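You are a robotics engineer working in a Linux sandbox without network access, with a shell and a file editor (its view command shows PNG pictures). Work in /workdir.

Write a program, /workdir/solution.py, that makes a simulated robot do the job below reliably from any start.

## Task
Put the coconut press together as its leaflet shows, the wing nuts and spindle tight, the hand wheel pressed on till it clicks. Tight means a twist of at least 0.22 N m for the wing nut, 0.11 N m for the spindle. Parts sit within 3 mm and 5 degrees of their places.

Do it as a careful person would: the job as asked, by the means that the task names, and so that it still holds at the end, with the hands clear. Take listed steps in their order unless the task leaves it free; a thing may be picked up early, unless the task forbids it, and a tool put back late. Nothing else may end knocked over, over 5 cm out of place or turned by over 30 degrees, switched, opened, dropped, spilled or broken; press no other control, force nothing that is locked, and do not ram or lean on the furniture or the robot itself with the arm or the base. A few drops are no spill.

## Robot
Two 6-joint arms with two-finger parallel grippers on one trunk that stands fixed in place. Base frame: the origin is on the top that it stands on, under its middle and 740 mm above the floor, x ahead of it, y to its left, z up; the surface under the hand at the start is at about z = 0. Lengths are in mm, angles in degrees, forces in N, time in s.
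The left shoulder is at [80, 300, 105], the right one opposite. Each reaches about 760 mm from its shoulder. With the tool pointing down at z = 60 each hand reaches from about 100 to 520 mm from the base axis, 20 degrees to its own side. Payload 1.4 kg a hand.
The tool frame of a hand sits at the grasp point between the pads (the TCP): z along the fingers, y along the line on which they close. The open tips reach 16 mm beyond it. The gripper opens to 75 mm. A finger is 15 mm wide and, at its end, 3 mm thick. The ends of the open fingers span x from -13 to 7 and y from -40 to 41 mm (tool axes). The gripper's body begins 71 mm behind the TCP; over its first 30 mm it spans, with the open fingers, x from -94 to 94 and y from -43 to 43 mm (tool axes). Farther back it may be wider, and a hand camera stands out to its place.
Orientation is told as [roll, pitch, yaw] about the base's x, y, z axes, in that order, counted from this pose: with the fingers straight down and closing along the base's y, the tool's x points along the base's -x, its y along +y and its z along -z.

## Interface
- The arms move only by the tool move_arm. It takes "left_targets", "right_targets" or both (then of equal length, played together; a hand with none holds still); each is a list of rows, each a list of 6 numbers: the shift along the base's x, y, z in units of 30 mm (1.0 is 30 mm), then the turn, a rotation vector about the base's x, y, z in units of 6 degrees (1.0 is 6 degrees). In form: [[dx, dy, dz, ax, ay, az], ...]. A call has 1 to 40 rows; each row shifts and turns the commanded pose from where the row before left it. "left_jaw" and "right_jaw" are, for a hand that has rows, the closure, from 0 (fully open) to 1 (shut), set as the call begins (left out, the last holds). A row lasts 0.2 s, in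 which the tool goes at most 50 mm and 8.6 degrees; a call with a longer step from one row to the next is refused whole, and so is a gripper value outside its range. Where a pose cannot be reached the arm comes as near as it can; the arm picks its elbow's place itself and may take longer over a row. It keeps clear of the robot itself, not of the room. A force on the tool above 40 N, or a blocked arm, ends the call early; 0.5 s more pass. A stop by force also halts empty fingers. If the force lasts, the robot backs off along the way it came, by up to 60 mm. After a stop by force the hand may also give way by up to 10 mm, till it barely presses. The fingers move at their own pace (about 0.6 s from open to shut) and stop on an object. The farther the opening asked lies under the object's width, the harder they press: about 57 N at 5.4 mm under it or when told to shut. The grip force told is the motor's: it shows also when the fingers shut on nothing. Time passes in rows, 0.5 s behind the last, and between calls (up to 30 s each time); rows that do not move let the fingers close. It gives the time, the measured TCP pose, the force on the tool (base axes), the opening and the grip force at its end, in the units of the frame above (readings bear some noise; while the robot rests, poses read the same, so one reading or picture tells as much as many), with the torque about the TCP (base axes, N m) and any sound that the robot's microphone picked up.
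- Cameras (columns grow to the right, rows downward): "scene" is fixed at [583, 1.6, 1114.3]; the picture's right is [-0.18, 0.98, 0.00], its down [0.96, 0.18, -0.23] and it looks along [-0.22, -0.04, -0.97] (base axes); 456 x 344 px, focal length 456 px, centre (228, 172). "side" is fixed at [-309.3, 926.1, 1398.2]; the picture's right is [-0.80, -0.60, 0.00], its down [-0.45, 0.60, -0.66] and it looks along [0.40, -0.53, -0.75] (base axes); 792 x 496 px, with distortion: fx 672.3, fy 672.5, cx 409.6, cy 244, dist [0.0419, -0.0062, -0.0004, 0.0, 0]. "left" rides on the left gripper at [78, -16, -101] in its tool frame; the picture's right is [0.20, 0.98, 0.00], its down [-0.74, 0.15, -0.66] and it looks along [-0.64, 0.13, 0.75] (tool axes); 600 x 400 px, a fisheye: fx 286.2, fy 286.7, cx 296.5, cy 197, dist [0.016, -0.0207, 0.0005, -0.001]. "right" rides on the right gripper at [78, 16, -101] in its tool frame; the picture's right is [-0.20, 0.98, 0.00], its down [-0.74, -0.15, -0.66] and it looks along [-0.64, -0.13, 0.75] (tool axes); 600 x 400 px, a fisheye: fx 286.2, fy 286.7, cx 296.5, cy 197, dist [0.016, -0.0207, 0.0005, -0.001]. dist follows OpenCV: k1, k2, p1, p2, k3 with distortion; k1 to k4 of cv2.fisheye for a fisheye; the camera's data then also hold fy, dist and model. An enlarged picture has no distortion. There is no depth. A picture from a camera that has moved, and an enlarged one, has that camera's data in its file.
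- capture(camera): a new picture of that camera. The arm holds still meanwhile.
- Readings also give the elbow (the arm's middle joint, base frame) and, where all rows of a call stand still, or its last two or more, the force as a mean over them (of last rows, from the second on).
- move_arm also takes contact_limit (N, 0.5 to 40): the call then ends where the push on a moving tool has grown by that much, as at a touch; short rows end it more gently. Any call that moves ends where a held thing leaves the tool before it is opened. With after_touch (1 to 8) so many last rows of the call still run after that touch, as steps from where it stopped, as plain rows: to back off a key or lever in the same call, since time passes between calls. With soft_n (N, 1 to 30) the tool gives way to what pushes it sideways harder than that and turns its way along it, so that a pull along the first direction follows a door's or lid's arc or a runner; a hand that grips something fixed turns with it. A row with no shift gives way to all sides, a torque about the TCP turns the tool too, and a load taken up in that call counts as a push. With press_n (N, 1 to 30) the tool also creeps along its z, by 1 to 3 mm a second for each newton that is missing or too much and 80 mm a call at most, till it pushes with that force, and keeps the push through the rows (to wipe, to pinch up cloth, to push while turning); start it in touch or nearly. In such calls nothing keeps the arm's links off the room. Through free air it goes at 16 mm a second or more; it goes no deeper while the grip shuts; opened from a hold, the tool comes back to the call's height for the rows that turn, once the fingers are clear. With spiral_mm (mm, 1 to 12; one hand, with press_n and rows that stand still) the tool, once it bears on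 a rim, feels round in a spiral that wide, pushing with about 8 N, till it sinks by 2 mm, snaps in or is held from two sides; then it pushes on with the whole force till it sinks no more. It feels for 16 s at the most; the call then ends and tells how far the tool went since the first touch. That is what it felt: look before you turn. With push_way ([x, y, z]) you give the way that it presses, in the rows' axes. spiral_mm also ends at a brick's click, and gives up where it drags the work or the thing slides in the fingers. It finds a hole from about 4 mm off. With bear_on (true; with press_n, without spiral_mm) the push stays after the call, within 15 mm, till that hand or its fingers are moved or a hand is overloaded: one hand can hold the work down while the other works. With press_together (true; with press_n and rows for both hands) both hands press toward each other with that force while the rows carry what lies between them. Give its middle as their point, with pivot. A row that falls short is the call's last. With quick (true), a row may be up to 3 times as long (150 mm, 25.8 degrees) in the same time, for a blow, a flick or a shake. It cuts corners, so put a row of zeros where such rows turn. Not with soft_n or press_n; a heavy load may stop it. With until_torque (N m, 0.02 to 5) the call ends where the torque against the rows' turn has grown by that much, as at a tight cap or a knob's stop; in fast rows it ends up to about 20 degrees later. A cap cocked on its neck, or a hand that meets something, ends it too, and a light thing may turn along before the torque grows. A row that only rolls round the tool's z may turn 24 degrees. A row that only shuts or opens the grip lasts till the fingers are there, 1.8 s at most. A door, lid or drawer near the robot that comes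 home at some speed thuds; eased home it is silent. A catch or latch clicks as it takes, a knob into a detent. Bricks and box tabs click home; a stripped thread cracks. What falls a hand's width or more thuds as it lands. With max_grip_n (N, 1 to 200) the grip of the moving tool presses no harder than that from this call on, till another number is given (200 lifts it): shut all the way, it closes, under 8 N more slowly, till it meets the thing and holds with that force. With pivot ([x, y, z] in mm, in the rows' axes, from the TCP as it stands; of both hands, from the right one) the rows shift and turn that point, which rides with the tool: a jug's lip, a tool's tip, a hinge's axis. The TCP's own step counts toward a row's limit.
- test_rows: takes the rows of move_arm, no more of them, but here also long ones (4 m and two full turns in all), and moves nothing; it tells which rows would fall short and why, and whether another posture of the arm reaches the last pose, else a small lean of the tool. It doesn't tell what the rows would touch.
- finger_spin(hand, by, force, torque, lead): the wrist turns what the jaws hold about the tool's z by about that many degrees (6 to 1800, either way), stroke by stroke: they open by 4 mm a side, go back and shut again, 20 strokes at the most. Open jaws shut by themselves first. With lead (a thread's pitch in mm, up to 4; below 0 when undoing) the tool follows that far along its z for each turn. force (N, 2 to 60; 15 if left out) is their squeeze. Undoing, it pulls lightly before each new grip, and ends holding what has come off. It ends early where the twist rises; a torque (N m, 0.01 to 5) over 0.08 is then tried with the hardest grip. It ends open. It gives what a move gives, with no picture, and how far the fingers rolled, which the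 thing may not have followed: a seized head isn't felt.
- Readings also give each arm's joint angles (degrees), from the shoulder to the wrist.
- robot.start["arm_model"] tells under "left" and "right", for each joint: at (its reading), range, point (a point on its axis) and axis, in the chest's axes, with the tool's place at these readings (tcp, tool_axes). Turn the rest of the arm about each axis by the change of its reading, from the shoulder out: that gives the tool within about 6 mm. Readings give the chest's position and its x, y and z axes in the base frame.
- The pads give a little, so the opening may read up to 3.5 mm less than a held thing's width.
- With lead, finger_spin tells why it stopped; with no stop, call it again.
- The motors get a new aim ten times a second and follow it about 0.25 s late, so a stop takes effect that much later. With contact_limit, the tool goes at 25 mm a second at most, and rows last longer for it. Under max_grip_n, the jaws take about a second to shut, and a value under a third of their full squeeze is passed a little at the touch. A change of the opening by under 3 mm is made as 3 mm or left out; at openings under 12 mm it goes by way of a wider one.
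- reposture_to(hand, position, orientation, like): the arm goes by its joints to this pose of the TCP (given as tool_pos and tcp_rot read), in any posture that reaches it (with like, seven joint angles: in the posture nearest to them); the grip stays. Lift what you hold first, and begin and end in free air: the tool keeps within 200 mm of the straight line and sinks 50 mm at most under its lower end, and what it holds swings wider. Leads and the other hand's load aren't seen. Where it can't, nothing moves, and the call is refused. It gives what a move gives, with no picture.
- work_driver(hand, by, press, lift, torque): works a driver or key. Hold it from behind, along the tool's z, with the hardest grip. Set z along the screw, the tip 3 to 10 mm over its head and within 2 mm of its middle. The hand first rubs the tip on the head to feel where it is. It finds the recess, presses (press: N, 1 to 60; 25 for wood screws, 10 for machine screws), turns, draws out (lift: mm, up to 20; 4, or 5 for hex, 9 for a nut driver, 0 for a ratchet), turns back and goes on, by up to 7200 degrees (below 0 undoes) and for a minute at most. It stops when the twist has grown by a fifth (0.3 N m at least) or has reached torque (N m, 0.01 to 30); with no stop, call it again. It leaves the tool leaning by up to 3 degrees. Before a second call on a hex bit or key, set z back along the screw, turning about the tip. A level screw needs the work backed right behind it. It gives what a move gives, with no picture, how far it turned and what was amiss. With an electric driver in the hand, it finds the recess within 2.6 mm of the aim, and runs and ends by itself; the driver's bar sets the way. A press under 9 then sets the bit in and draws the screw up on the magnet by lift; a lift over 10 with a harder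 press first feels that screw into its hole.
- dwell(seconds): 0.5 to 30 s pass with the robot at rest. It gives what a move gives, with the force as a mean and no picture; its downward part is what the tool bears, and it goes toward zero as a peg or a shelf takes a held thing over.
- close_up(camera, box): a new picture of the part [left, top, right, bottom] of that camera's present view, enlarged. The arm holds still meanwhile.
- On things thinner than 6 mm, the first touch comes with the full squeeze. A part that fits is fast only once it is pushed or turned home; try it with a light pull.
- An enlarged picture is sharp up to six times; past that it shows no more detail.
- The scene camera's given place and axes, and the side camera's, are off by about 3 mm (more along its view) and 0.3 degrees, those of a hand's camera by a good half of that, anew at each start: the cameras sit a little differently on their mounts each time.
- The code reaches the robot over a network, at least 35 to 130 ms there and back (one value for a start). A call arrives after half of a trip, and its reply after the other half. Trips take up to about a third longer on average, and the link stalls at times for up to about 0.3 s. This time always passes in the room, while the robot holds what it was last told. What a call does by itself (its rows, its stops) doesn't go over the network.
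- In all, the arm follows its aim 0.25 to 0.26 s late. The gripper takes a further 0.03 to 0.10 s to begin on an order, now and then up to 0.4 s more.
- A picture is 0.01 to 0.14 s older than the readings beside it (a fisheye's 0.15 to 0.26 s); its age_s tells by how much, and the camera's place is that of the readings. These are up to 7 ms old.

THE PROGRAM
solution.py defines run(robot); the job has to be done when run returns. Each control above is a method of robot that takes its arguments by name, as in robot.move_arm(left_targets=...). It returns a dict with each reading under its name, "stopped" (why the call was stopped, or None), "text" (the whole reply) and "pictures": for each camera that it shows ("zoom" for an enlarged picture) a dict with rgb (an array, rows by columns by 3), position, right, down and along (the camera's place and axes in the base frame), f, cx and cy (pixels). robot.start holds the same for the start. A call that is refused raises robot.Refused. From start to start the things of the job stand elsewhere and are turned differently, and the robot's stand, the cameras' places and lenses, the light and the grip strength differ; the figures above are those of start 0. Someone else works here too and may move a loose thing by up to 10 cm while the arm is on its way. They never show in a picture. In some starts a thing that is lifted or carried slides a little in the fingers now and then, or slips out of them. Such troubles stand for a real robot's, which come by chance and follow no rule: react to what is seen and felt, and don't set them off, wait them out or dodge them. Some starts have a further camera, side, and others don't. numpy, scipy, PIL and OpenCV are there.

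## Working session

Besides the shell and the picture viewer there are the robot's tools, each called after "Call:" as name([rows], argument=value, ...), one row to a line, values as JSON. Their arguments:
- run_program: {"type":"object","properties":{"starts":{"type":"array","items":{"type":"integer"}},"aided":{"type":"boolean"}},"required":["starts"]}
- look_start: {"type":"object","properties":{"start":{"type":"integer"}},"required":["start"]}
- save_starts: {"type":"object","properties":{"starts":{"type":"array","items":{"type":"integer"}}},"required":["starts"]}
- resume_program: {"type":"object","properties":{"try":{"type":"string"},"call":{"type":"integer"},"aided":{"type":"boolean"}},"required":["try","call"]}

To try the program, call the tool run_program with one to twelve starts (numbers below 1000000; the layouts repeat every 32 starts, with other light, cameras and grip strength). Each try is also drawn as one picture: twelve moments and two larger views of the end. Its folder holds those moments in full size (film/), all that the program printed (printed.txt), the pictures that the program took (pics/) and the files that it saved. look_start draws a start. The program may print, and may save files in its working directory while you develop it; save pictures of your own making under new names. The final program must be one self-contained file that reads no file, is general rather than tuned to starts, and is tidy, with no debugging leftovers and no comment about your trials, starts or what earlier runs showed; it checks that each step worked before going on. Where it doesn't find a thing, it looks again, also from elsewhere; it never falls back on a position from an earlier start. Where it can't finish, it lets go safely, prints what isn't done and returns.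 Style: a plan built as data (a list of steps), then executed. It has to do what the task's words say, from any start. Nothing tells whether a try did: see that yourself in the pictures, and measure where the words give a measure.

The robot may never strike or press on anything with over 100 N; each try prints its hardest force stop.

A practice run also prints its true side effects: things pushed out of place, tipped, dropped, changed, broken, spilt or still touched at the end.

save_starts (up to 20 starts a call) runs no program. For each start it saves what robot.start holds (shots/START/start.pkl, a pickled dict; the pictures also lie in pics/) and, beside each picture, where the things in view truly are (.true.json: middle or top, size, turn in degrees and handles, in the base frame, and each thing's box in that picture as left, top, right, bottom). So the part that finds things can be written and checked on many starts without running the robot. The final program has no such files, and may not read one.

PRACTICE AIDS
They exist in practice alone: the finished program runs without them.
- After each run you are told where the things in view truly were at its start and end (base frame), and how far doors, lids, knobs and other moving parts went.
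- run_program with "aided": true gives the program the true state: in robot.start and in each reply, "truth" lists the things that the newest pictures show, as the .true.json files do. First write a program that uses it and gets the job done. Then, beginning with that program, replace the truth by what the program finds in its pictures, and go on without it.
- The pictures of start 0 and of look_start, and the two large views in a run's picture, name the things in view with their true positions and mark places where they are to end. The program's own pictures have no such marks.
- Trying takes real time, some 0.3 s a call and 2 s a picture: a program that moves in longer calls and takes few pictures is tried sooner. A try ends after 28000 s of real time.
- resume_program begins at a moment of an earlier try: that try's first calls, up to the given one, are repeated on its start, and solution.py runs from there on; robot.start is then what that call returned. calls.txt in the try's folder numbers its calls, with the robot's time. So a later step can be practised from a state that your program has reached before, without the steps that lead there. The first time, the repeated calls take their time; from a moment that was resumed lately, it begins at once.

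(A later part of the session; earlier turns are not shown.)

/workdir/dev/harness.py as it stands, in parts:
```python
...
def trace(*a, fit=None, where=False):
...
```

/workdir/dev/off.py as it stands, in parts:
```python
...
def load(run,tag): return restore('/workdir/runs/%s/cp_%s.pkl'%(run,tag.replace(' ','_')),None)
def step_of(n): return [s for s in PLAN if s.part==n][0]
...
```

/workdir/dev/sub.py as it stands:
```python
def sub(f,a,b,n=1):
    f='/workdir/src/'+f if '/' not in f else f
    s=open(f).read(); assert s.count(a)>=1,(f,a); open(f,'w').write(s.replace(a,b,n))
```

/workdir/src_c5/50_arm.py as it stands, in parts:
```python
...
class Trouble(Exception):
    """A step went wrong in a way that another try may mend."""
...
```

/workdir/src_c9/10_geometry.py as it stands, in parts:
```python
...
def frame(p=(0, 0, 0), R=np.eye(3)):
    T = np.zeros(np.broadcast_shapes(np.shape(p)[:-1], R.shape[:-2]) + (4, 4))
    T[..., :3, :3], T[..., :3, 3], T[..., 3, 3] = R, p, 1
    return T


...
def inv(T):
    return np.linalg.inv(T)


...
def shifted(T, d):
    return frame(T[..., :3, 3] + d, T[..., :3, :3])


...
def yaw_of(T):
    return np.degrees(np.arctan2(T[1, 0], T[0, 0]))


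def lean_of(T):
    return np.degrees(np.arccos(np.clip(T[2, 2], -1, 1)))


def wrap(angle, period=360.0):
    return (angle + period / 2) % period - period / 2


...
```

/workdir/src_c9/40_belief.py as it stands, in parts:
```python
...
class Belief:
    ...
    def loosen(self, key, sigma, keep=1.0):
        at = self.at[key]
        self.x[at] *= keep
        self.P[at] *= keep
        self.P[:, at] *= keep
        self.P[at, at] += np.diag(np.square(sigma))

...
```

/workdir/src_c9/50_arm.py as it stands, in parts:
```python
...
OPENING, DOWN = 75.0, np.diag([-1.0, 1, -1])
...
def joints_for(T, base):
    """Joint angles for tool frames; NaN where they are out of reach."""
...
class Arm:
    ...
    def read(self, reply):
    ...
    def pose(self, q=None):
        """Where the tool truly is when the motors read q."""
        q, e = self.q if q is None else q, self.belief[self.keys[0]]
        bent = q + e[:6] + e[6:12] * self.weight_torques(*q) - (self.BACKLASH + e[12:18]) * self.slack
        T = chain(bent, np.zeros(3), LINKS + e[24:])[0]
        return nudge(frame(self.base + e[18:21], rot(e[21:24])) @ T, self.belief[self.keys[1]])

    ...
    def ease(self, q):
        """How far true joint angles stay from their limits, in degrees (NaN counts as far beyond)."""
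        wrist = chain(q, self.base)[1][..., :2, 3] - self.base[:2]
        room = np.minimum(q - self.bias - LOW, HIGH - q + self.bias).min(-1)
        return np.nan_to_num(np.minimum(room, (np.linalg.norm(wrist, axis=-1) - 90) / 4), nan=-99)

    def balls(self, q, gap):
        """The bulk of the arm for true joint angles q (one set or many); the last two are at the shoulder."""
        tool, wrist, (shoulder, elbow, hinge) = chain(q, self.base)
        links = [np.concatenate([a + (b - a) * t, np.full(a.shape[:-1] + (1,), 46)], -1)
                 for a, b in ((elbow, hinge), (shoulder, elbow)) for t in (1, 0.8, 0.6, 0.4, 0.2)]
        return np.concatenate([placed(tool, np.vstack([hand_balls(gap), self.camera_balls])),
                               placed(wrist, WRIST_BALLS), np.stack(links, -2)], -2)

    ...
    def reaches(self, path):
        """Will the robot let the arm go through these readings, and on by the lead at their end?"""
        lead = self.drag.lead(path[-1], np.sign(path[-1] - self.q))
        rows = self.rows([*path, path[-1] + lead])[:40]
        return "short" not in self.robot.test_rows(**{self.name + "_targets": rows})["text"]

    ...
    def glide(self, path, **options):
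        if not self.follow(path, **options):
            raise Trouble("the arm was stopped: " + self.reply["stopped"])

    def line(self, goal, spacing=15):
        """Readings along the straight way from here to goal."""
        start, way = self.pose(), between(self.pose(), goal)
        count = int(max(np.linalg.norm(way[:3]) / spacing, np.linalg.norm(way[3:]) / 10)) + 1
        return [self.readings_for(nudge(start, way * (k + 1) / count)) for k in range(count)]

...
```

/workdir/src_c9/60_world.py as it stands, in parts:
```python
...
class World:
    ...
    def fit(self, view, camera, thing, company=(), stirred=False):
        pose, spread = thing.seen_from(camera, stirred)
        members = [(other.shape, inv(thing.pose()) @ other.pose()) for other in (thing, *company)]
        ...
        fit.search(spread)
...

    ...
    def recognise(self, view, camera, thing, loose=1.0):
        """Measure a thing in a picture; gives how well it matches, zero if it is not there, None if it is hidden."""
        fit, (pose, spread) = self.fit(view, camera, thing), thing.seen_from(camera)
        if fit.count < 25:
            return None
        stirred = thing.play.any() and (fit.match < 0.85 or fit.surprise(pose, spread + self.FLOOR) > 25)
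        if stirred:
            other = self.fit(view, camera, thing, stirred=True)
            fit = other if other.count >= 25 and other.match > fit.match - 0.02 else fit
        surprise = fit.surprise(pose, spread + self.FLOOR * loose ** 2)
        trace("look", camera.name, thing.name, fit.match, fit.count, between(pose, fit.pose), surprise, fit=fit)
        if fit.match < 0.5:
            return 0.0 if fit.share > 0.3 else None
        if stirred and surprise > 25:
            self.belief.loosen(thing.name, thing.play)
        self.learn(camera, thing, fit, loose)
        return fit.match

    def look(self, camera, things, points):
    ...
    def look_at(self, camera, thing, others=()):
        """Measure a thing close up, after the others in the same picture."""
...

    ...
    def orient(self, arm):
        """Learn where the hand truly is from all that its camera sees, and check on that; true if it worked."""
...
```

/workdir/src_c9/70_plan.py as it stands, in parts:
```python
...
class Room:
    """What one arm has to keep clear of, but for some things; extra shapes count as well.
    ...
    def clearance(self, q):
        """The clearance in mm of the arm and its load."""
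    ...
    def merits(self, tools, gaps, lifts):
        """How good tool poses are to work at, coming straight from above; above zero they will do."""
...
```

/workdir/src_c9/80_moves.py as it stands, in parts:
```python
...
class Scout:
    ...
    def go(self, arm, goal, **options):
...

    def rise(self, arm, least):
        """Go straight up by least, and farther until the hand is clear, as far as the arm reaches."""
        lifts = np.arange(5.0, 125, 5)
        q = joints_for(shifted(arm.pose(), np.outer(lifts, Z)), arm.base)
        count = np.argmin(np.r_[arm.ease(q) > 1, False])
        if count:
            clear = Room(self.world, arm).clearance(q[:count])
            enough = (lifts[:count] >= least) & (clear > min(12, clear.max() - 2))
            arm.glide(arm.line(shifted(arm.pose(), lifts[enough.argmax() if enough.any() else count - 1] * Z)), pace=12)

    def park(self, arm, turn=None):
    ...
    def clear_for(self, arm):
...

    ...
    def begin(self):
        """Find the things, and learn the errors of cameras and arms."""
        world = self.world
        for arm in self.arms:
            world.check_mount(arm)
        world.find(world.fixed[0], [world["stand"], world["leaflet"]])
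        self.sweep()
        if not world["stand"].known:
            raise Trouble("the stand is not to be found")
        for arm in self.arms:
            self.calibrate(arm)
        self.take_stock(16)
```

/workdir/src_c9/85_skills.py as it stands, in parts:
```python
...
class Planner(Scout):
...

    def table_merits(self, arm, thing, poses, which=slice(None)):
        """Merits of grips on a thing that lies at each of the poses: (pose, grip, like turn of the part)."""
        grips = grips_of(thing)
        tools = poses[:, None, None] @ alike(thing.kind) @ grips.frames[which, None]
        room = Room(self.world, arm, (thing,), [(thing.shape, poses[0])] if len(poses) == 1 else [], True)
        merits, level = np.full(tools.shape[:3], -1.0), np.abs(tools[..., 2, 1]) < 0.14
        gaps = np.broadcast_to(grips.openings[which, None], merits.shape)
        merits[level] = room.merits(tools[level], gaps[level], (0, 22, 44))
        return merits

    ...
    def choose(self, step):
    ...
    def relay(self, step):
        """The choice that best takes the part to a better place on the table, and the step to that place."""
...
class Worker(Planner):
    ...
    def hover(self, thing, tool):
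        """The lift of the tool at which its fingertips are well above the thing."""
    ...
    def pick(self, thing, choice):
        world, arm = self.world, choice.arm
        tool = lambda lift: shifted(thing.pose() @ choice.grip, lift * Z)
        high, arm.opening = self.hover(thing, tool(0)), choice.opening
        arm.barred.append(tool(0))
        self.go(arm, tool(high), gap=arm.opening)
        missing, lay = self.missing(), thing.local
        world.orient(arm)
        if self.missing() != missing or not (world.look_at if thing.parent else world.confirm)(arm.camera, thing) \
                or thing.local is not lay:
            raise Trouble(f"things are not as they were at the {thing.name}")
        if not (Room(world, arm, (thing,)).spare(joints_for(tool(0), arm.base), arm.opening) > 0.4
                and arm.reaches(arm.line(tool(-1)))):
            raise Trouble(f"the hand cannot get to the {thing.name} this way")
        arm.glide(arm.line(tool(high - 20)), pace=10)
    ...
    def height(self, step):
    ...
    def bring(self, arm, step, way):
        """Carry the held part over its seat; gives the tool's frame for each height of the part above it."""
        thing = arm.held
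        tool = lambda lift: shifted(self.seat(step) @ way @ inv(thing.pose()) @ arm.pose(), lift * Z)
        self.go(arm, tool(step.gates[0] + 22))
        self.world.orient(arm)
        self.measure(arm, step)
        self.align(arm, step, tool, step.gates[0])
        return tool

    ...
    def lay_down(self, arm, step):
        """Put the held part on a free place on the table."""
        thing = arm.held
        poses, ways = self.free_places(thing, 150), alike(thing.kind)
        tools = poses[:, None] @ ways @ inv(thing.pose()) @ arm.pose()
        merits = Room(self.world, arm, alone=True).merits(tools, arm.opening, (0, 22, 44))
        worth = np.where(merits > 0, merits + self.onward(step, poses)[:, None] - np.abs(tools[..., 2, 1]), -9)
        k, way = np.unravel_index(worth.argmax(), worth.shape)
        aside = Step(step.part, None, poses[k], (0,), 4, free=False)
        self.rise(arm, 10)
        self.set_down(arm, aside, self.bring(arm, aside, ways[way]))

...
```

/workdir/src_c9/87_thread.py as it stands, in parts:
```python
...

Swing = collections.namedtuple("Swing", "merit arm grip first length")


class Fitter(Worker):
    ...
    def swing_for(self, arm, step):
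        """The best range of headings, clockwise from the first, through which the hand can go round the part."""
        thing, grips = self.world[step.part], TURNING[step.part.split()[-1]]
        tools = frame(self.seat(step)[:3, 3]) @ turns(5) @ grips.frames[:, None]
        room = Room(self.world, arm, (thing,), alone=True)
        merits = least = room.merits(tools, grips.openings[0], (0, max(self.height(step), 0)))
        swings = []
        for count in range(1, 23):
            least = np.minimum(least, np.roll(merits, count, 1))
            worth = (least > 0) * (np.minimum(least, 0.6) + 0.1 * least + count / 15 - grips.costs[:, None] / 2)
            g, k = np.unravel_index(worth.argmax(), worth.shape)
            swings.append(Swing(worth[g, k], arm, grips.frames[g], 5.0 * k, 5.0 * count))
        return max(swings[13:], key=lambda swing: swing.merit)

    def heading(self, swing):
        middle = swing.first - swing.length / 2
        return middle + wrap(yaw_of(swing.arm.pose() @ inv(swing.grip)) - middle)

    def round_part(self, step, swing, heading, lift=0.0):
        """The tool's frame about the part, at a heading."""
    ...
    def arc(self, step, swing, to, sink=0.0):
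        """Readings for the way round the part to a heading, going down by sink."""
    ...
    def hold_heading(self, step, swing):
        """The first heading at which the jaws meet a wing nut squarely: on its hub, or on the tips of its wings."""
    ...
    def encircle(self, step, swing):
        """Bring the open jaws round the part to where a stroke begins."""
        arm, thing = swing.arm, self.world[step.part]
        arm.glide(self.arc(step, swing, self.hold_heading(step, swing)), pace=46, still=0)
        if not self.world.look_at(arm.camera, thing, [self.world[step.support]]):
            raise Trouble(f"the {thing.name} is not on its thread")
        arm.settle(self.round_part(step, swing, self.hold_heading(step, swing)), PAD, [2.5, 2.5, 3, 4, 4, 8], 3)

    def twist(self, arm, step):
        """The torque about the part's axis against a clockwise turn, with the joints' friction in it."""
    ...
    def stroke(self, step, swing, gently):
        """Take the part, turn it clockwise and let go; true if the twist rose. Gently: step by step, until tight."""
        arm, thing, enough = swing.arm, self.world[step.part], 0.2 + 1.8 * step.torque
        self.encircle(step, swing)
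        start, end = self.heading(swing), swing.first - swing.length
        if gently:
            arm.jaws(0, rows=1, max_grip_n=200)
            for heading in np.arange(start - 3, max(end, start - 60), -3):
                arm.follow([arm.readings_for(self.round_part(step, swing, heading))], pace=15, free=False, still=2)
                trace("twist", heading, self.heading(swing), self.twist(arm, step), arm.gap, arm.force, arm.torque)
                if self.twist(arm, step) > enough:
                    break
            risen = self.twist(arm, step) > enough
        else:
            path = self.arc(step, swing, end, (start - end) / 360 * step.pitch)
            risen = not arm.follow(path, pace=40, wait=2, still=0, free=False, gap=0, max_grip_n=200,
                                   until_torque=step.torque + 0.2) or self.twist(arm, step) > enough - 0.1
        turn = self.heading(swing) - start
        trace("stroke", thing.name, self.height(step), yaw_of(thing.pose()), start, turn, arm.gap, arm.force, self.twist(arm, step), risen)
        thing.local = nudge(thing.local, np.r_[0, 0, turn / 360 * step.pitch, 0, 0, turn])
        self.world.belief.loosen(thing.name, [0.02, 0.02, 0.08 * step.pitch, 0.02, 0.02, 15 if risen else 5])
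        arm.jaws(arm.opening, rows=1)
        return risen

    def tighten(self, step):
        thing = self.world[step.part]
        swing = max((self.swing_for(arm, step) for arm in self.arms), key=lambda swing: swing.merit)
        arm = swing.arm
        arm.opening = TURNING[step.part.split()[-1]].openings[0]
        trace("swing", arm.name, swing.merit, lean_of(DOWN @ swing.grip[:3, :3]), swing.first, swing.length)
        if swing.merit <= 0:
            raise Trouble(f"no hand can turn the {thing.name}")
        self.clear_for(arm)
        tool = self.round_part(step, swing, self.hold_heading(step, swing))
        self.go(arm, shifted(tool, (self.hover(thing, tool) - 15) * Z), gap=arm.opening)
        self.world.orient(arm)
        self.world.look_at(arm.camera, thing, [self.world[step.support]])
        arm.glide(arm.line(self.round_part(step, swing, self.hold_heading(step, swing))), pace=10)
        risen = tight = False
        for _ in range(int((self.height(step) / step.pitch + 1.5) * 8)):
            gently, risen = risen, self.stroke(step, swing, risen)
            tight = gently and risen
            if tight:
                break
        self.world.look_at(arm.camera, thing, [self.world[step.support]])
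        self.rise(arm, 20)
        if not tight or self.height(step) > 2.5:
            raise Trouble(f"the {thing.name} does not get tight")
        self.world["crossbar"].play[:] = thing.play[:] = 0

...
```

```bash
cd /workdir && cat > /tmp/e.py <<'E'
exec(open('/workdir/dev/sub.py').read())
sub('80_moves.py','''    def rise(self, arm, least):
        """Go straight up by least, and farther until the hand is clear, as far as the arm reaches."""
        lifts = np.arange(5.0, 125, 5)
        q = joints_for(shifted(arm.pose(), np.outer(lifts, Z)), arm.base)
        count = np.argmin(np.r_[arm.ease(q) > 1, False])
        if count:
            clear = Room(self.world, arm).clearance(q[:count])
            enough = (lifts[:count] >= least) & (clear > min(12, clear.max() - 2))
            arm.glide(arm.line(shifted(arm.pose(), lifts[enough.argmax() if enough.any() else count - 1] * Z)), pace=12)
''','''    def go_over(self, arm, tool, lift):
        """Bring the open hand that far over a tool frame, or as far as the arm reaches."""
        self.go(arm, shifted(tool, min(lift, arm.headroom(tool)) * Z), gap=arm.opening)

    def rise(self, arm, least):
        """Go straight up by least, and farther until the hand is clear, as far as the arm reaches."""
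        lifts = np.arange(5, arm.headroom(arm.pose()) + 1, 5)
        if len(lifts):
            tools = shifted(arm.pose(), np.outer(lifts, Z))
            clear = Room(self.world, arm).clearance(joints_for(tools, arm.base))
            enough = (lifts >= least) & (clear > min(12, clear.max() - 2))
            arm.glide(arm.line(tools[enough.argmax() if enough.any() else -1]), pace=12)
''')
sub('50_arm.py','''    def balls(self, q, gap):''','''    def headroom(self, tool):
        """How far the tool can go straight up from a frame."""
        lifts = np.arange(5, 125, 5)
        return 5.0 * np.argmin(np.r_[self.ease(joints_for(shifted(tool, np.outer(lifts, Z)), self.base)) > 1, False])

    def balls(self, q, gap):''')
sub('85_skills.py','''        self.go(arm, tool(high), gap=arm.opening)
''','''        self.go_over(arm, tool(0), high)
''')
sub('85_skills.py','gaps[level], (0, 22, 44))','gaps[level], (0, 15, 30))')
sub('85_skills.py','merits(tools, arm.opening, (0, 22, 44))','merits(tools, arm.opening, (0, 15, 30))')
sub('85_skills.py','''        self.go(arm, tool(step.gates[0] + 22))
''','''        over = tool(step.gates[0])
        self.go(arm, shifted(over, min(22, arm.headroom(over)) * Z))
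''')
sub('87_thread.py','''Swing = collections.namedtuple("Swing", "merit arm grip first length")
''','''Swing = collections.namedtuple("Swing", "merit arm grip first middle last")
''')
sub('87_thread.py','''Swing(worth[g, k], arm, grips.frames[g], 5.0 * k, 5.0 * count))''','''Swing(worth[g, k], arm, grips.frames[g], *5 * (k - count * np.array([0, 0.5, 1]))))''')
sub('87_thread.py','''        middle = swing.first - swing.length / 2
        return middle + wrap(yaw_of(swing.arm.pose() @ inv(swing.grip)) - middle)
''','''        return swing.middle + wrap(yaw_of(swing.arm.pose() @ inv(swing.grip)) - swing.middle)
''')
sub('87_thread.py','self.heading(swing), swing.first - swing.length','self.heading(swing), swing.last')
sub('87_thread.py','''swing.first, swing.length)
        if swing.merit <= 0:
            raise Trouble(f"no hand can turn the {thing.name}")
        self.clear_for(arm)
        tool = self.round_part(step, swing, self.hold_heading(step, swing))
        self.go(arm, shifted(tool, (self.hover(thing, tool) - 15) * Z), gap=arm.opening)
        self.world.orient(arm)
        self.world.look_at(arm.camera, thing, [self.world[step.support]])
        arm.glide(arm.line(self.round_part(step, swing, self.hold_heading(step, swing))), pace=10)
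''','''swing.first, swing.last)
        if swing.merit <= 0:
            self.unbar()
            raise Trouble(f"no hand can turn the {thing.name}")
        self.clear_for(arm)
        tool = self.round_part(step, swing, swing.middle)
        arm.barred.append(shifted(tool, -self.height(step) * Z))
        self.go_over(arm, tool, self.hover(thing, tool) - 15)
        self.world.orient(arm)
        self.world.look_at(arm.camera, thing, [self.world[step.support]])
        arm.glide(arm.line(self.round_part(step, swing, swing.middle)), pace=10)
''')
sub('87_thread.py','''        self.world.look_at(arm.camera, thing, [self.world[step.support]])
        self.rise(arm, 20)
        if not tight or self.height(step) > 2.5:
            raise Trouble(f"the {thing.name} does not get tight")
''','''        arm.glide(self.arc(step, swing, swing.middle), pace=46)
        self.world.look_at(arm.camera, thing, [self.world[step.support]])
        self.rise(arm, 20)
        if not tight or self.height(step) > 2.5:
            raise Trouble(f"the {thing.name} does not get tight")
        self.unbar()
''')
sub('85_skills.py','''            for arm in self.arms:
                arm.barred.clear()
            raise''','''            self.unbar()
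            raise''')
sub('85_skills.py','''    def table_merits(self''','''    def unbar(self):
        for arm in self.arms:
            arm.barred.clear()

    def table_merits(self''')
E
python3 /tmp/e.py && cat dev/planall.sh dev/planall.py && python3 - <<'E'
exec(open('/workdir/dev/off.py').read())
w=load('032_start75','wheel'); st=step_of('wheel')
for a in w.arms: a.barred.clear()
c=w.choose(st); print(c.merit,c.arm.name,lean_of(DOWN@c.grip[:3,:3]))
c,r=w.relay(st); print(c.merit,c.arm and c.arm.name, r.offset[:3,3])
w=load('032_start74','end'); st=step_of('spindle')
for a in w.arms:
    s=w.swing_for(a,st); print(s.merit,s[3:], a.headroom(w.round_part(st,s,s.middle)))
E
```

```text
#!/bin/bash
export OMP_NUM_THREADS=1 OPENBLAS_NUM_THREADS=1
cd /workdir; python3 dev/planall.py 0 "$@" > /tmp/p0 2>&1 & python3 dev/planall.py 1 "$@" > /tmp/p1 2>&1; wait; cat /tmp/p0 /tmp/p1 | sort
# planall.py half run...: plan every step offline from the 'begun' checkpoints; prints merits (direct, or relay>onward)
exec(open('/workdir/dev/off.py').read())
import os
def world_of(run):
    w=load(run,'begun'); W=w.world; s=int(run.split('start')[1]); w.__class__=Job
    for a in w.arms: a.barred=[]; a.heard=''; a.opening=75
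    if run<'031':
        F=World(Fake(start(s%32))); F['stand'].put(W['stand'].pose(),[1]*6); F.find(F.fixed[0],[F['leaflet']]); W['leaflet'].put(F['leaflet'].pose(),[1]*6); W.note_clutter()
    return w
def plan(w,only=None):
    W=w.world; out=[]
    for st in PLAN:
        th=W[st.part]
        if not th.known: out.append(st.part[:3]+':?')
        elif not only or st.part in only:
            c=w.choose(st); txt='%.1f'%c.merit
            if c.merit<=1.6:
                f,rel=w.relay(st); txt+='/r%.1f'%f.merit
                if f.merit>0: th.put(rel.offset,[1]*6); txt+='>%.1f'%w.choose(st).merit
            if c.merit<2.2: out.append(st.part[:3]+':'+txt)
        w.suppose_seated(st)
        if st.pitch and (not only or st.part in only):
            m=max(w.swing_for(a,st).merit for a in w.arms)
            if m<1.3: out.append('swing:%.1f'%m)
            th.put(st.offset,[1]*6,W[st.support])
    return ' '.join(out)
if __name__=='__main__':
    runs=sorted(os.path.basename(os.path.dirname(f)) for r in sys.argv[2].split(',') for f in glob.glob('/workdir/runs/%s*/cp_begun.pkl'%r))
    for run in runs[int(sys.argv[1])::2]:
        t=time.time()
        try: print(run,int(run.split('start')[1])%32,plan(world_of(run),sys.argv[3:]),'%.0fs'%(time.time()-t),flush=True)
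        except Exception as e: print(run,'ERR',traceback.format_exc()[-300:])
1.9846053175345235 right 50.0
1.7462041663145527 right [352. 160.   0.]
2.0134907045221717 (np.float64(0.0), np.float64(-55.0), np.float64(-110.0)) 120.0
2.00353886832102 (np.float64(85.0), np.float64(30.0), np.float64(-25.0)) 120.0
```

```bash
cd /workdir && cat dev/harness.py | head -70; python3 - <<'E'
import glob,re
rows=[]
for f in sorted(glob.glob('/workdir/runs/03[12]*/trace.txt')):
    for l in open(f):
        if ' look ' in l:
            m=re.match(r'(\d+) (\d+) look (\w+) ([a-z ]+?) ([\d.]+) (\d+) \[(.*?)\] ([\d.]+)',l)
            if m: rows.append((f.split('/')[3][4:],int(m[1]),m[3],m[4],float(m[5]),int(m[6]),[float(x) for x in m[7].split()],float(m[8])))
print(len(rows))
S=[r for r in rows if r[7]>25 and r[4]>=0.5 and r[3]!='stand']
print(len(S))
import numpy as np
for r in S:
    d=np.array(r[6])
    if np.abs(d[:3]).max()>2 or np.abs(d[3:5]).max()>3: print(r[0],r[1],r[2],r[3],r[4],r[5],d.round(1),round(r[7]))
E
```

```text
# ---- development harness
import pickle, time, traceback, os, sys
np.set_printoptions(precision=2, suppress=True, linewidth=250)
NM = {'press stand':'stand','drip pan':'pan','sieve disc':'sieve','pulp bag':'bag','press cylinder':'cylinder','piston':'piston','enamel beaker':'beaker','spindle block':'block','wing nut':'nut','crossbar':'crossbar','hand wheel':'wheel','spindle':'spindle','press leaflet':'leaflet'}
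DEV = dict(n=0, t=0.0, ov=0, truth={}, t0=time.time(), file=None, moves=[], pic=0)
class Log:
    def __init__(s, robot, first=0):
        s.r = robot; s.start = robot.start; s.Refused = robot.Refused; s.spent = {}; DEV['n'] = first; s.note(robot.start)
    def note(s, r):
        DEV['t'] = r.get('time', DEV['t']); DEV['pic'] += len(r.get('pictures') or {})
        tr = r.get('truth') or []
        if isinstance(tr, dict): tr = tr.get('things', [])
        for nm in {t['name'] for t in tr}:
            if nm in NM: DEV['truth'][NM[nm]] = [(DEV['n'], t) for t in tr if t['name'] == nm]
    def __getattr__(s, n):
        def f(**k):
            t = time.time(); r = getattr(s.r, n)(**k); a = s.spent.setdefault(n, [0, 0]); a[0] += 1; a[1] += time.time() - t
            DEV['n'] += 1; s.note(r)
            if n not in ('capture', 'close_up'):
                DEV['moves'].append((DEV['n'], n, k, {a: b for a, b in r.items() if a != 'pictures'}))
                for key in r:
                    if 'sound' in key or 'hear' in key: trace('SOUND', key, r[key])
            return r
        return f
    def save(s):
        pickle.dump(DEV['moves'], open('moves.pkl', 'wb')); print({k: (v[0], round(v[1])) for k, v in s.spent.items()}, 'real', round(time.time() - DEV['t0']), 'cpu', round(time.process_time()), 'sim', DEV['t'])
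def fmt(a):
    if isinstance(a, (float, np.floating)): return '%.2f' % a
    if isinstance(a, (np.ndarray, tuple, list)):
        try: return '[' + ' '.join('%.2f' % v for v in np.ravel(np.array(a, float))) + ']'
        except Exception: pass
    return str(a)
def trace(*a, fit=None, where=False):
    if where: a += (' < '.join('%s:%d' % (x.name, x.lineno) for x in traceback.extract_tb(sys.exc_info()[2])[::-1][:6]),)
    if DEV['file'] is None: DEV['file'] = open('trace.txt', 'w')
    tag = ''
    if fit is not None:
        DEV['ov'] += 1; tag = ' ov%04d' % DEV['ov']
        im = np.ascontiguousarray(fit.view.rgb.clip(0, 255).astype(np.uint8)[..., ::-1])
        p = fit.visible(fit.view, fit.pose, 7)[0]
        for u, v in fit.view.project(p): cv2.circle(im, (int(u * 16), int(v * 16)), 14, (0, 0, 255), -1, cv2.LINE_AA, 4)
        cv2.putText(im, '%d ' % DEV['ov'] + ' '.join(fmt(x) for x in a[:5]), (4, 16), 0, 0.55, (0, 255, 255), 1, cv2.LINE_AA)
        cv2.imwrite('ov%04d.jpg' % DEV['ov'], im, [cv2.IMWRITE_JPEG_QUALITY, 80])
    DEV['file'].write('%d %.0f ' % (DEV['n'], DEV['t']) + ' '.join(fmt(x) for x in a) + tag + '\n'); DEV['file'].flush()
def compare(world, names=None):
    for name, th in world.things.items():
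        if names and name not in names: continue
        tr = DEV['truth'].get(name.split()[-1])
        if not th.known: trace('cmp', name, 'UNKNOWN'); continue
        T = th.pose(); c = apply(T, th.shape.centre)
        if not tr: trace('cmp', name, c, 'no truth'); continue
        n, t = min(tr, key=lambda e: np.linalg.norm(np.array(e[1]['centre']) - c))
        trace('cmp', name, c, 'err', c - t['centre'], 'yaw', yaw_of(T), t['yaw'], 'lean', lean_of(T), t['tilt'], 'at', n)
def shared():
    d = {('g', k): v for k, v in globals().items() if isinstance(v, type) and v.__module__ == Shape.__module__}
    d.update({('k', k): v for k, v in KINDS.items()}); d.update({('s', k): v.shape for k, v in KINDS.items()})
    d.update({('m', 0): ARM_FOOT, ('m', 1): MAST}); return d
def checkpoint(obj, rb, tag):
    ids = {id(v): k for k, v in shared().items()}; ids[id(rb)] = ('r', 0)
    class P(pickle.Pickler):
        def persistent_id(s, o): return ids.get(id(o))
    for arm in obj.arms: arm.reply = {k: v for k, v in arm.reply.items() if k != 'pictures'}
    P(open('cp_%s.pkl' % tag.replace(' ', '_'), 'wb')).dump((DEV['n'], obj)); trace('CHECKPOINT', tag, DEV['n'])
def restore(path, rb):
    d = shared(); d['r', 0] = rb
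    class U(pickle.Unpickler):
        def persistent_load(s, k): return d[k]
    DEV['n'], obj = U(open(path, 'rb')).load()
    W = obj.world
13508
367
start56 84 left cylinder 0.7 497 [-2.1 -0.6 -0.2  0.1 -0.2 -0.1] 50
start56 235 left pan 0.87 855 [ 0.7 -2.4 -0.2  0.1 -0.   0.1] 45
start56 237 side sieve 1.0 55 [-0.1  1.9  2.1 -0.2 -1.7 -1.4] 37
start56 373 left piston 0.83 523 [-0.2 -1.2  0.4 -0.  -3.2 -0.4] 50
start56 374 left cylinder 0.95 271 [-1.   3.1 -2.4  0.6  2.6 -0.2] 128
start57 42 side spindle 0.72 73 [-1.3 -0.9  2.1  0.  -1.6 -1.5] 25
start57 49 left bag 0.73 465 [-0.7 -0.3 -2.5  0.3 -0.2 -0.2] 36
start57 59 right beaker 0.9 525 [-2.2 -0.6 -0.7 -0.   0.1  0. ] 90
start57 62 right second nut 0.93 233 [-2.2 -2.1 -0.6  0.   0.2 -0.3] 102
start57 768 right spindle 0.82 118 [-0.   2.7  0.4 -2.1 -0.   0.3] 36
start57 777 right spindle 0.68 209 [-3.9 -1.1  3.3  1.3  2.7 -0.3] 36
start57 778 scene spindle 0.72 154 [ 4.   2.  -0.6 -0.5  2.1  1.4] 32
start58 45 side spindle 0.73 272 [ 1.1  2.5 -2.1 -0.1  0.9  1.1] 148
start58 202 left sieve 0.99 326 [ 0.2 -3.1  1.3  1.1  1.  -0.6] 218
start58 241 left bag 0.83 335 [ 0.5 -4.4 -0.  -0.7  5.  -1.6] 408
start58 263 left bag 0.91 237 [-0.6 -0.5  1.5  0.1  4.5 -1.6] 35
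start58 293 side bag 0.79 320 [ 0.5  0.7  0.3 -3.2  1.7 -0.3] 150
start58 330 left cylinder 0.53 525 [-9.  -0.7  1.4  0.  -0.2  0. ] 292
start58 430 left cylinder 0.73 335 [-0.7 -2.9 -0.3  0.  -0.   0.1] 85
start58 434 left cylinder 0.5 441 [ 2.7 -0.5 -2.4 -0.  -0.1  0. ] 99
start58 769 right second nut 0.98 161 [-0.2 -1.3 -0.4 -0.8 -9.5  1.4] 450
start58 984 side spindle 0.83 61 [1.1 1.1 2.9 5.  1.8 0.9] 370
start59 59 right spindle 0.64 300 [-2.5 -1.4 -0.3  0.  -0.8  2.3] 152
start60 73 right spindle 0.66 238 [-1.4  3.4  2.2  0.   0.4 -1.1] 174
start60 217 side pan 0.84 412 [ 0.  -0.3  4.5  0.3 -1.   0.1] 64
start60 220 left pan 0.87 1220 [-0.1  2.2 -4.1  0.  -1.  -0.2] 44
start60 319 left cylinder 0.81 457 [-0.3 -1.   0.4  0.3  3.3 -0.6] 33
start60 334 left cylinder 0.85 397 [-0.6 -1.4  0.9 -0.4 -3.2 -0.2] 82
start60 455 right first nut 0.98 168 [-0.3  0.1 -1.7  0.9 -4.8  0.4] 603
start60 809 side spindle 0.91 58 [ 1.4 -2.3 -0.1  2.7  0.7 -0.8] 44
start61 365 left cylinder 0.79 447 [-1.8 -1.9  2.6 -1.2  0.  -1. ] 217
start61 367 scene cylinder 0.95 318 [-2.6  0.7 -3.9 -0.7 -1.   0.7] 109
start61 635 side second nut 0.97 96 [ 0.3  0.3 -1.6 -1.2 -5.4 -6.3] 118
start61 817 left spindle 0.87 163 [-0.7  3.5  0.6  5.6  0.5 -0.5] 36
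start61 822 left spindle 0.84 176 [-0.8  1.5  5.8  4.1 -1.9 -3.6] 158
start61 824 scene spindle 0.92 110 [1.3 0.3 1.5 7.2 4.4 1.2] 273
start62 217 left sieve 1.0 259 [ 4.4  4.7 30.6 -8.1  1.6 -0.1] 4801
start62 432 left sieve 0.5 346 [ 4.2  5.  -3.   4.2  1.1  0.7] 298
start62 534 left sieve 0.56 343 [ -2.8   4.1  -8.1   5.4 -17.3   1.6] 455
start62 632 left sieve 0.68 337 [ 3.7  6.3 -0.   7.1  0.5  0.5] 391
start63 316 side cylinder 0.8 273 [-2.4 -1.  -0.4 -2.2 -5.5 -3.7] 59
start63 320 left cylinder 0.75 452 [ 0.5 -0.5  2.8 -0.  -0.3  2.6] 100
start63 322 scene cylinder 0.84 270 [ 0.7 -0.7  2.7  1.3  0.2  1.9] 34
start63 326 left cylinder 0.76 450 [ 0.5 -4.2  4.   1.6 -4.6  1.6] 167
start63 328 scene cylinder 0.85 255 [ 0.8 -0.4  3.6  1.3 -1.9 -5.2] 41
start63 331 left cylinder 0.75 451 [ 0.7 -4.1  3.5  1.3 -1.4  0.8] 141
start63 335 scene cylinder 0.86 228 [-0.4  0.1  2.4  1.2 -0.4  1.2] 51
start63 336 side bag 0.87 28 [-3.4 -0.2  0.6 -5.3  3.9 -0.3] 390
start63 340 scene bag 0.97 67 [ 1.3 -3.4  1.9 -4.1 -1.5  2.5] 405
start63 348 side cylinder 0.86 195 [ 0.6  3.9  3.2 -2.8  1.1  0.3] 38
start63 350 left cylinder 0.75 462 [ 0.6  3.1  1.8 -0.3 -2.8  3.9] 67
start63 353 side cylinder 0.94 284 [-2.4 -2.1 -2.6 -0.   0.3  2.1] 166
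start63 358 side bag 0.85 39 [-1.7 -0.3  0.2 -4.2 -1.5 -0.2] 30
start63 396 scene cylinder 1.0 43 [-0.1  0.4 -2.8 -1.  -1.   2.1] 38
start63 813 right spindle 0.81 167 [ 2.4 -0.1 -0.5  0.1  1.9 -0.2] 40
start63 821 right spindle 0.84 128 [-0.4  3.4 -2.5 -2.7 -0.4 -1.2] 67
start63 987 side wheel 0.96 52 [-0.7  3.   2.6 -7.8 -0.4  4.3] 71
start64 176 side pan 0.84 917 [ 0.1 -0.4 -2.5  0.  -0.6 -0.3] 33
start64 327 left cylinder 0.82 312 [-0.2 -2.3  1.4 -0.2 -3.2  0.2] 108
start64 330 left bag 0.82 41 [-0.4 -1.8  3.6  2.9  1.7  3.3] 32
start64 425 right crossbar 0.93 469 [-0.4 -2.9 -0.5  0.8  0.6 -0.3] 286
start65 259 scene pan 1.0 53 [ 0.7 -3.5 -3.4  4.6 -3.2  1.7] 30
start65 262 right pan 0.78 920 [-1.6  2.4 -0.9 -0.2 -0.  -0.2] 51
start65 270 scene pan 1.0 57 [-1.1 -2.9 -1.2  4.  -3.9  1.7] 38
start65 428 right cylinder 0.83 462 [-0.3 -3.9  1.3  1.7  6.4 -0.3] 92
start65 455 right cylinder 0.72 456 [-0.2 -2.8  1.2  1.6  4.6 -1.4] 40
start65 561 right first nut 0.83 135 [-2.1  1.  -1.5 -3.8 -6.9  3.8] 33
start65 570 right first nut 0.82 150 [ 1.  -2.   1.2  7.6  3.   3.8] 178
start65 573 right first nut 0.98 203 [-0.5 -1.2 -0.5 -2.7 -4.6  0.2] 39
start65 909 right spindle 0.76 157 [ 0.8  3.  -3.  -2.3  0.3 -1.6] 53
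start65 911 right spindle 0.78 150 [-0.9 -2.   2.7  1.2 -0.9 -1.4] 33
start66 58 side cylinder 0.82 284 [2.2 0.1 0.1 0.  0.1 0.1] 61
start66 671 side bag 0.79 88 [ 2.9  0.8  2.6 -0.9 -1.1 -4.9] 36
start66 922 left first nut 0.99 156 [ 0.1 -0.  -1.1  0.1  5.4 -1.1] 687
start67 75 right spindle 0.67 199 [ 3.4  1.7  1.2  0.  -0.1  0.2] 89
start67 145 right pan 0.76 465 [ 0.1  0.1  2.5 -0.1  1.4  0.1] 27
start67 158 right pan 0.72 450 [ 0.1 -0.8  4.  -0.4 -0.4 -0.2] 79
start67 160 scene pan 0.83 643 [ 3.3  1.1 -1.  -0.3  0.1 -0.5] 57
start67 373 scene cylinder 0.83 106 [-0.3  0.5 -2.  -1.3 -0.8  1.6] 107
start67 374 side cylinder 0.94 394 [-0.  -1.5 -2.9  2.1 -1.1  0.6] 67
start67 791 right spindle 0.75 196 [ 0.5  1.8  2.8  3.4 -1.1 -0.1] 250
start67 793 scene spindle 0.87 99 [0.4 1.2 2.4 3.9 1.1 2.7] 114
start67 817 right spindle 0.77 181 [ 0.6  1.7  7.   4.  -3.4 -2.1] 396
start67 819 scene spindle 0.85 96 [-1.3  4.7  2.4  4.2  6.2  2. ] 344
start68 219 left pan 0.86 968 [-0.1 -2.  -0.3  0.1  0.9 -0.1] 72
start68 305 scene cylinder 0.88 278 [-0.1 -1.4 -4.1  0.9 -0.1 -0.1] 25
start68 311 right cylinder 0.91 449 [-1.3 -3.3  1.6 -0.2 -0.2 -0.8] 84
start68 369 scene piston 0.86 83 [ 0.8  0.2  1.5  4.8 -2.4  1.6] 58
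start68 370 side piston 0.79 341 [ 0.9 -0.3 -0.4  4.6 -2.4  0.8] 51
start68 377 scene piston 1.0 39 [ 2.5  1.1 -1.8  2.3  0.3  1.7] 71
start68 378 side piston 0.78 341 [ 2.5  0.4  0.1  2.2 -3.  -3.6] 86
start68 395 right cylinder 0.98 530 [ 0.5 -1.7  1.2  0.7  4.2 -0.4] 58
start68 884 right wheel 0.84 211 [ -1.2 -10.6   5.3  -0.6   0.1  -0. ] 1497
start68 910 right wheel 0.93 204 [ 0.3  0.8  1.7 -4.3  0.5  0.8] 117
start69 273 left cylinder 0.84 547 [ 0.2  2.   0.  -0.2  0.1  0.2] 30
start69 442 side crossbar 0.98 196 [ 0.1  2.4  0.  -0.7  0.4 -0. ] 121
start69 444 right crossbar 0.96 512 [ 0.2  2.6 -0.4 -0.6  0.5  0.4] 68
start69 504 side first nut 0.94 53 [-1.6 -2.6 -0.   0.8 -1.2 -0.7] 70
start69 506 right first nut 0.96 159 [-0.8 -2.4 -2.1  0.3 -1.5  0.2] 41
start69 839 right spindle 0.78 216 [ 0.1 -0.9  5.9 -5.4 -3.2  1.1] 43
start69 842 right spindle 0.94 224 [ 0.6 -1.6  6.7 -5.4  2.9  0.5] 222
start70 285 left cylinder 0.91 466 [ 0.4 -1.   2.1 -0.4 -3.1  1.4] 55
start70 609 side second nut 0.98 114 [-0.2 -0.9  0.4  0.  -5.6 -8.2] 332
start70 794 side spindle 0.86 148 [-1.9  0.4 -0.6 -0.6 -3.8 -3. ] 50
start71 319 scene cylinder 0.85 149 [-0.1 -0.7  3.6  0.4 -1.1 -0.6] 26
start71 382 scene cylinder 0.9 31 [ 1.4  2.2  0.8 -1.6  2.8  1.1] 62
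start71 795 right spindle 0.75 207 [ 0.5 -1.4  7.1 -2.9 -3.5 -1.3] 113
start71 798 side spindle 0.92 86 [-3.4  3.1 -2.   1.1  0.2  0.4] 91
start72 132 side beaker 0.97 35 [ 5.4 -0.6  0.6  1.2  8.4  2.4] 204
start72 139 right beaker 0.94 496 [-1.5  4.4  1.9 -5.4 -0.5 -0.9] 181
start72 156 right pan 0.75 437 [ 0.3 -0.2  2.9 -0.4  0.6 -0. ] 37
start72 185 right pan 0.75 426 [ 0.6 -0.1  3.2 -0.5  0.5  0.3] 74
start72 187 scene pan 0.91 351 [-2.7 -1.2 -0.4  0.7 -0.6  0.3] 56
start72 378 left cylinder 0.95 462 [-0.8 -0.6  1.1 -1.2 -3.1 -0.8] 105
start72 393 side cylinder 0.93 425 [ 0.4 -2.3  1.1  0.4 -1.  -2.1] 32
start72 532 scene first nut 0.84 49 [-0.6 -2.6 -2.1  8.  -3.8  1. ] 35
start72 544 right first nut 1.0 162 [-0.1  0.1  0.5  1.2  4.6 -0.9] 164
start72 690 side second nut 0.99 119 [-0.2 -0.7  1.3  0.2  5.3 10.6] 690
start72 914 side spindle 0.81 182 [ 1.6  2.9  0.2 -3.3  0.1 -2.4] 124
start73 435 right first nut 0.99 162 [ 1.4 -0.3 -1.5 -0.8 -7.4  1.3] 27
start73 777 side spindle 0.85 171 [-0.9 -2.  -0.4  2.3  2.5  3.7] 43
start73 779 right spindle 0.84 221 [ 0.  -1.9  2.7 -4.   0.5 -0.8] 67
start74 294 side pan 0.87 740 [ 0.   0.2  2.  -0.2  0.3  0.3] 25
start74 345 side cylinder 0.9 296 [-0.8 -2.4  3.   0.8 -0.9 -2.1] 39
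start74 364 left cylinder 0.79 455 [ 0.2 -1.1 -1.3 -1.2  3.4 -0.8] 58
start74 407 left cylinder 0.74 408 [ 1.2 -3.6 -0.3  0.4 -0.7  0.1] 25
start74 812 right spindle 0.68 221 [ 0.6  1.8 -3.5  1.7  1.4  1.5] 42
start74 824 right spindle 0.76 159 [ 0.7  2.2 -0.4  3.9 -2.  -0.7] 26
start74 829 right spindle 0.69 165 [1.  1.6 0.5 3.3 0.4 1.8] 29
start74 832 side spindle 0.88 131 [ 4.7  0.5  1.  -0.6  7.3  2.3] 52
start75 42 side spindle 0.84 216 [ 0.3  2.4 -2.2  0.   0.5  0.7] 67
start75 175 scene pan 0.87 412 [ 2.8 -0.3 -0.   0.   0.1  0.8] 123
start75 176 side pan 0.59 1103 [ 0.3 -2.8  1.9  0.2 -0.1 -0.2] 235
start75 415 side bag 0.97 112 [ 1.9  1.1 -2.5 -1.3  1.9  2.2] 51
start75 502 right bag 0.83 102 [-2.   0.9 -1.1 -0.5  0.9 -2.2] 28
start75 633 right first nut 0.97 175 [ 1.3  0.4 -1.  -1.2 -7.4  2.7] 30
start75 955 scene spindle 0.88 90 [ 3.  -0.  -1.1 -0.3  0.8 -3.9] 27
start78 133 left pan 0.81 721 [-1.   3.4  2.8 -0.   2.6 -3.6] 37
start78 297 scene bag 0.85 179 [-0.1 -0.5 -3.4  1.7  0.2 -0.7] 30
start78 342 side cylinder 0.93 210 [ 1.1 -2.4 -0.9  2.  -4.1 -7. ] 61
start78 670 side second nut 0.97 98 [-2.1 -0.8 -1.   0.8 -1.8  0.8] 43
start78 672 left second nut 0.99 179 [ 0.8 -2.  -0.7 -0.6 -0.1  1.8] 30
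start78 834 left spindle 0.9 184 [-0.8  2.2  2.   3.3  1.8  1. ] 179
start78 836 scene spindle 0.87 160 [-0.5  5.1 -1.6 -0.2  1.2  3.8] 49
start78 837 side spindle 0.83 179 [-4.2  2.9  1.7 -2.3 -3.2  0.5] 70
start78 848 side spindle 0.85 140 [-2.2 -0.4  0.8  0.2 -3.4 -1.2] 67
start80 161 left pan 0.89 764 [ 0.8  3.4  2.8 -0.1  2.3 -3. ] 32
start80 323 left cylinder 0.92 572 [2.1 1.1 1.2 0.1 0.1 0. ] 83
start80 334 left cylinder 0.76 558 [ 0.1 -2.3  1.8 -1.   1.7 -1.1] 112
start80 410 left piston 0.8 565 [ 0.1 -2.2  0.5 -0.2  0.4 -0.3] 116
start80 856 right spindle 0.79 276 [-1.8  0.8 -0.2  0.4  6.8 -2.1] 46
start88 41 side spindle 0.85 95 [-0.6  5.6 -5.8  0.1  1.   0.9] 199
start88 58 right spindle 0.67 273 [ 4.3  1.8  0.8 -0.1 -0.3  1.6] 212
start88 242 scene bag 0.52 84 [  8.3  -3.4   0.9  -9.  -11.8  -2.2] 2561
start88 249 left bag 0.73 348 [  0.9  -1.8  -8.6 -14.6   1.2   1.4] 1729
start88 251 scene bag 0.97 119 [-0.3 -0.4  3.3  2.1  1.2  3.6] 25
start88 270 scene bag 0.98 47 [-0.3  1.5 -3.   3.8 -2.   2. ] 176
start88 296 left cylinder 0.85 415 [-0.5 -0.5  0.2 -0.5  4.5  1.1] 28
start88 304 scene bag 0.78 113 [-0.4  1.3 -2.2 -2.  -0.2  0.3] 26
start88 307 left cylinder 0.79 412 [ 0.5  2.5 -2.5  1.4  4.5  0.8] 197
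start88 322 scene cylinder 0.83 304 [-0.7 -0.4  3.8 -0.7  0.5  1.9] 29
start88 338 left cylinder 0.82 305 [-0.1  0.6 -0.2  3.   1.3  0.7] 115
start88 340 scene bag 0.83 121 [ 1.8  1.6 -2.6 -1.4  1.7  1.8] 36
start88 340 scene cylinder 0.94 226 [-1.7  1.3  6.3 -1.5  2.6  3.9] 130
start88 365 left cylinder 0.58 350 [ 2.7 -6.5  2.8 -0.3 -5.1 -0.7] 84
start88 366 scene cylinder 0.95 224 [-2.9  3.6  2.1 -1.5 -2.1  2.6] 28
start88 374 right cylinder 0.89 561 [-0.2  5.4  0.8 -1.5  2.6 -0.7] 291
start88 386 right bag 0.98 103 [ 4.  -0.8 -1.1 -0.7 -5.5  3.6] 196
start88 387 scene bag 0.81 102 [ 1.2  2.7 -1.1 -0.9  0.   1.8] 70
start88 416 side bag 0.89 40 [-2.6  0.7  1.7  1.  -9.  -5.2] 34
start88 426 right pan 0.87 749 [ 2.4  1.8 -0.8 -0.2  0.9 -0.2] 52
start88 428 side pan 0.86 549 [-0.1  0.1  3.1 -0.2  0.9  0.3] 57
start88 436 side pan 0.8 574 [ 0.2 -1.3  3.   0.7  1.8 -0.5] 169
start88 444 right pan 0.84 744 [ 2.2  0.3 -2.1 -0.2  2.3  1.2] 221
start88 446 side pan 0.84 604 [ 0.1 -1.3  2.1  0.8  1.  -1.1] 129
start88 501 scene cylinder 0.9 182 [-1.7 -0.2  2.2 -0.5 -0.4 -0.2] 40
start88 585 right first nut 0.99 169 [ 0.2  0.1 -2.2 -0.8  1.1  0.8] 41
start88 885 right spindle 0.58 226 [-3.1  1.4 13.2 -0.  -0.3  0.2] 595
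start88 889 right spindle 0.55 270 [-0.8  1.8 -3.4 -0.2  0.1 -0.3] 25
start88 892 right spindle 0.83 245 [ 1.9  0.6 -7.9  0.1 -0.4 -0.1] 80
start88 953 left spindle 0.68 201 [ 0.5 -0.2  2.5 -1.7 -1.1  0.2] 29
start96 117 scene beaker 1.0 30 [-1.6 -3.   4.   4.4 -2.1  0.5] 32
start96 313 left cylinder 0.85 466 [ 1.  -0.  -2.3  0.1  1.7 -0.7] 65
```

```bash
cd /workdir && cat > /tmp/e.py <<'E'
exec(open('/workdir/dev/sub.py').read())
sub('60_world.py','''        if stirred and surprise > 25:
            self.belief.loosen(thing.name, thing.play)
''','''        if stirred and surprise > 25:
            if fit.match < 0.62 or fit.count < 60:              # too little to go by for a jump
                return fit.match if fit.count >= 60 else None
            self.belief.loosen(thing.name, thing.play)
''')
E
python3 /tmp/e.py; cat > dev/slips.py <<'E'
import pickle,glob,sys,numpy as np,re
np.set_printoptions(precision=0,suppress=True)
for f in sorted(g for r in sys.argv[1:] for g in glob.glob('/workdir/runs/%s*/moves.pkl'%r)):
    M=pickle.load(open(f,'rb'))
    for i,(n,name,k,r) in enumerate(M):
        s=r.get('stopped')
        if s and ('left' in s and 'tool' in s or 'leav' in s or 'slip' in s or 'lost' in s) :
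            hand='left' if 'left_targets' in k else 'right'
            print(f.split('/')[3],n,s[:70],np.array(r[hand+'_tool_pos']))
E
python3 dev/slips.py 030 031 032 | head -40; grep -h stopped runs/03*/trace.txt | cut -d' ' -f3- | sed 's/[0-9.]*//g' | sort | uniq -c
```

```text
030_start44 334 stopped in row 7 (left hand): the held thing left the tool; the comman [ 171. -190.   94.]
030_start44 732 stopped in row 7 (left hand): the held thing left the tool; the comman [150.  43. 194.]
030_start48 223 stopped in row 8 (left hand): the held thing left the tool; the comman [311. 410.  84.]
030_start48 760 stopped in row 12 (right hand): the held thing left the tool; the comm [333. -42. 193.]
030_start48 796 stopped in row 12 (right hand): the held thing left the tool; the comm [332. -42. 190.]
031_start58 305 stopped in row 5 (left hand): the held thing left the tool; the comman [431. 169. 235.]
031_start58 741 stopped in row 15 (right hand): the held thing left the tool; the comm [ 297. -108.  189.]
031_start58 822 stopped in row 18 (left hand): the held thing left the tool; the comma [306.  95. 194.]
031_start62 216 stopped in row 18 (left hand): the held thing left the tool; the comma [358.  91. 121.]
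032_start69 407 stopped in row 6 (right hand): the held thing left the tool; the comma [ 500. -205.   75.]
032_start72 231 stopped in row 7 (left hand): the held thing left the tool; the comman [366. 260. 158.]
032_start72 291 stopped in row 6 (left hand): the held thing left the tool; the comman [480. 292. 113.]
032_start72 314 stopped in row 5 (left hand): the held thing left the tool; the comman [488. 288. 110.]
032_start75 144 stopped in row 6 (right hand): the held thing left the tool; the comma [ 364. -131.  224.]
032_start75 255 stopped in row 5 (right hand): the held thing left the tool; the comma [409. -91.  84.]
032_start80 504 stopped in row 6 (right hand): the held thing left the tool; the comma [ 245. -188.   55.]
      2 TROUBLE bag the arm was stopped: stopped in row  (left hand): the held thing left the tool; the commanded pose is now the measured one glide: < rise: < pick: < carry_out: < take_to_seat: < attempt:
      1 TROUBLE crossbar the arm was stopped: stopped in row  (right hand): the held thing left the tool; the commanded pose is now the measured one glide: < rise: < pick: < carry_out: < take_to_seat: < attempt:
      1 TROUBLE cylinder the arm was stopped: stopped in row  (left hand): the held thing left the tool; the commanded pose is now the measured one glide: < drive: < go: < bring: < carry_out: < take_to_seat:
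      1 TROUBLE first nut the arm was stopped: stopped in row  (right hand): the held thing left the tool; the commanded pose is now the measured one glide: < drive: < go: < bring: < carry_out: < take_to_seat:
      1 TROUBLE pan the arm was stopped: stopped in row  (right hand): the held thing left the tool; the commanded pose is now the measured one glide: < drive: < go: < bring: < carry_out: < take_to_seat:
      1 TROUBLE pan the arm was stopped: stopped in row  (right hand): the held thing left the tool; the commanded pose is now the measured one glide: < rise: < pick: < carry_out: < take_to_seat: < attempt:
      1 TROUBLE piston the arm was stopped: stopped in row  (left hand): the held thing left the tool; the commanded pose is now the measured one glide: < rise: < pick: < carry_out: < take_to_seat: < attempt:
      3 TROUBLE sieve the arm was stopped: stopped in row  (left hand): the held thing left the tool; the commanded pose is now the measured one glide: < drive: < go: < bring: < carry_out: < take_to_seat:
      1 stopped stopped in row  (left hand): the arm was blocked; the commanded pose is now the measured one
      9 stopped stopped in row  (left hand): the held thing left the tool; the commanded pose is now the measured one
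     39 stopped stopped in row  (left hand): the torque grew by the amount asked; the commanded pose is now the measured one
      7 stopped stopped in row  (right hand): the held thing left the tool; the commanded pose is now the measured one
     68 stopped stopped in row  (right hand): the torque grew by the amount asked; the commanded pose is now the measured one
```

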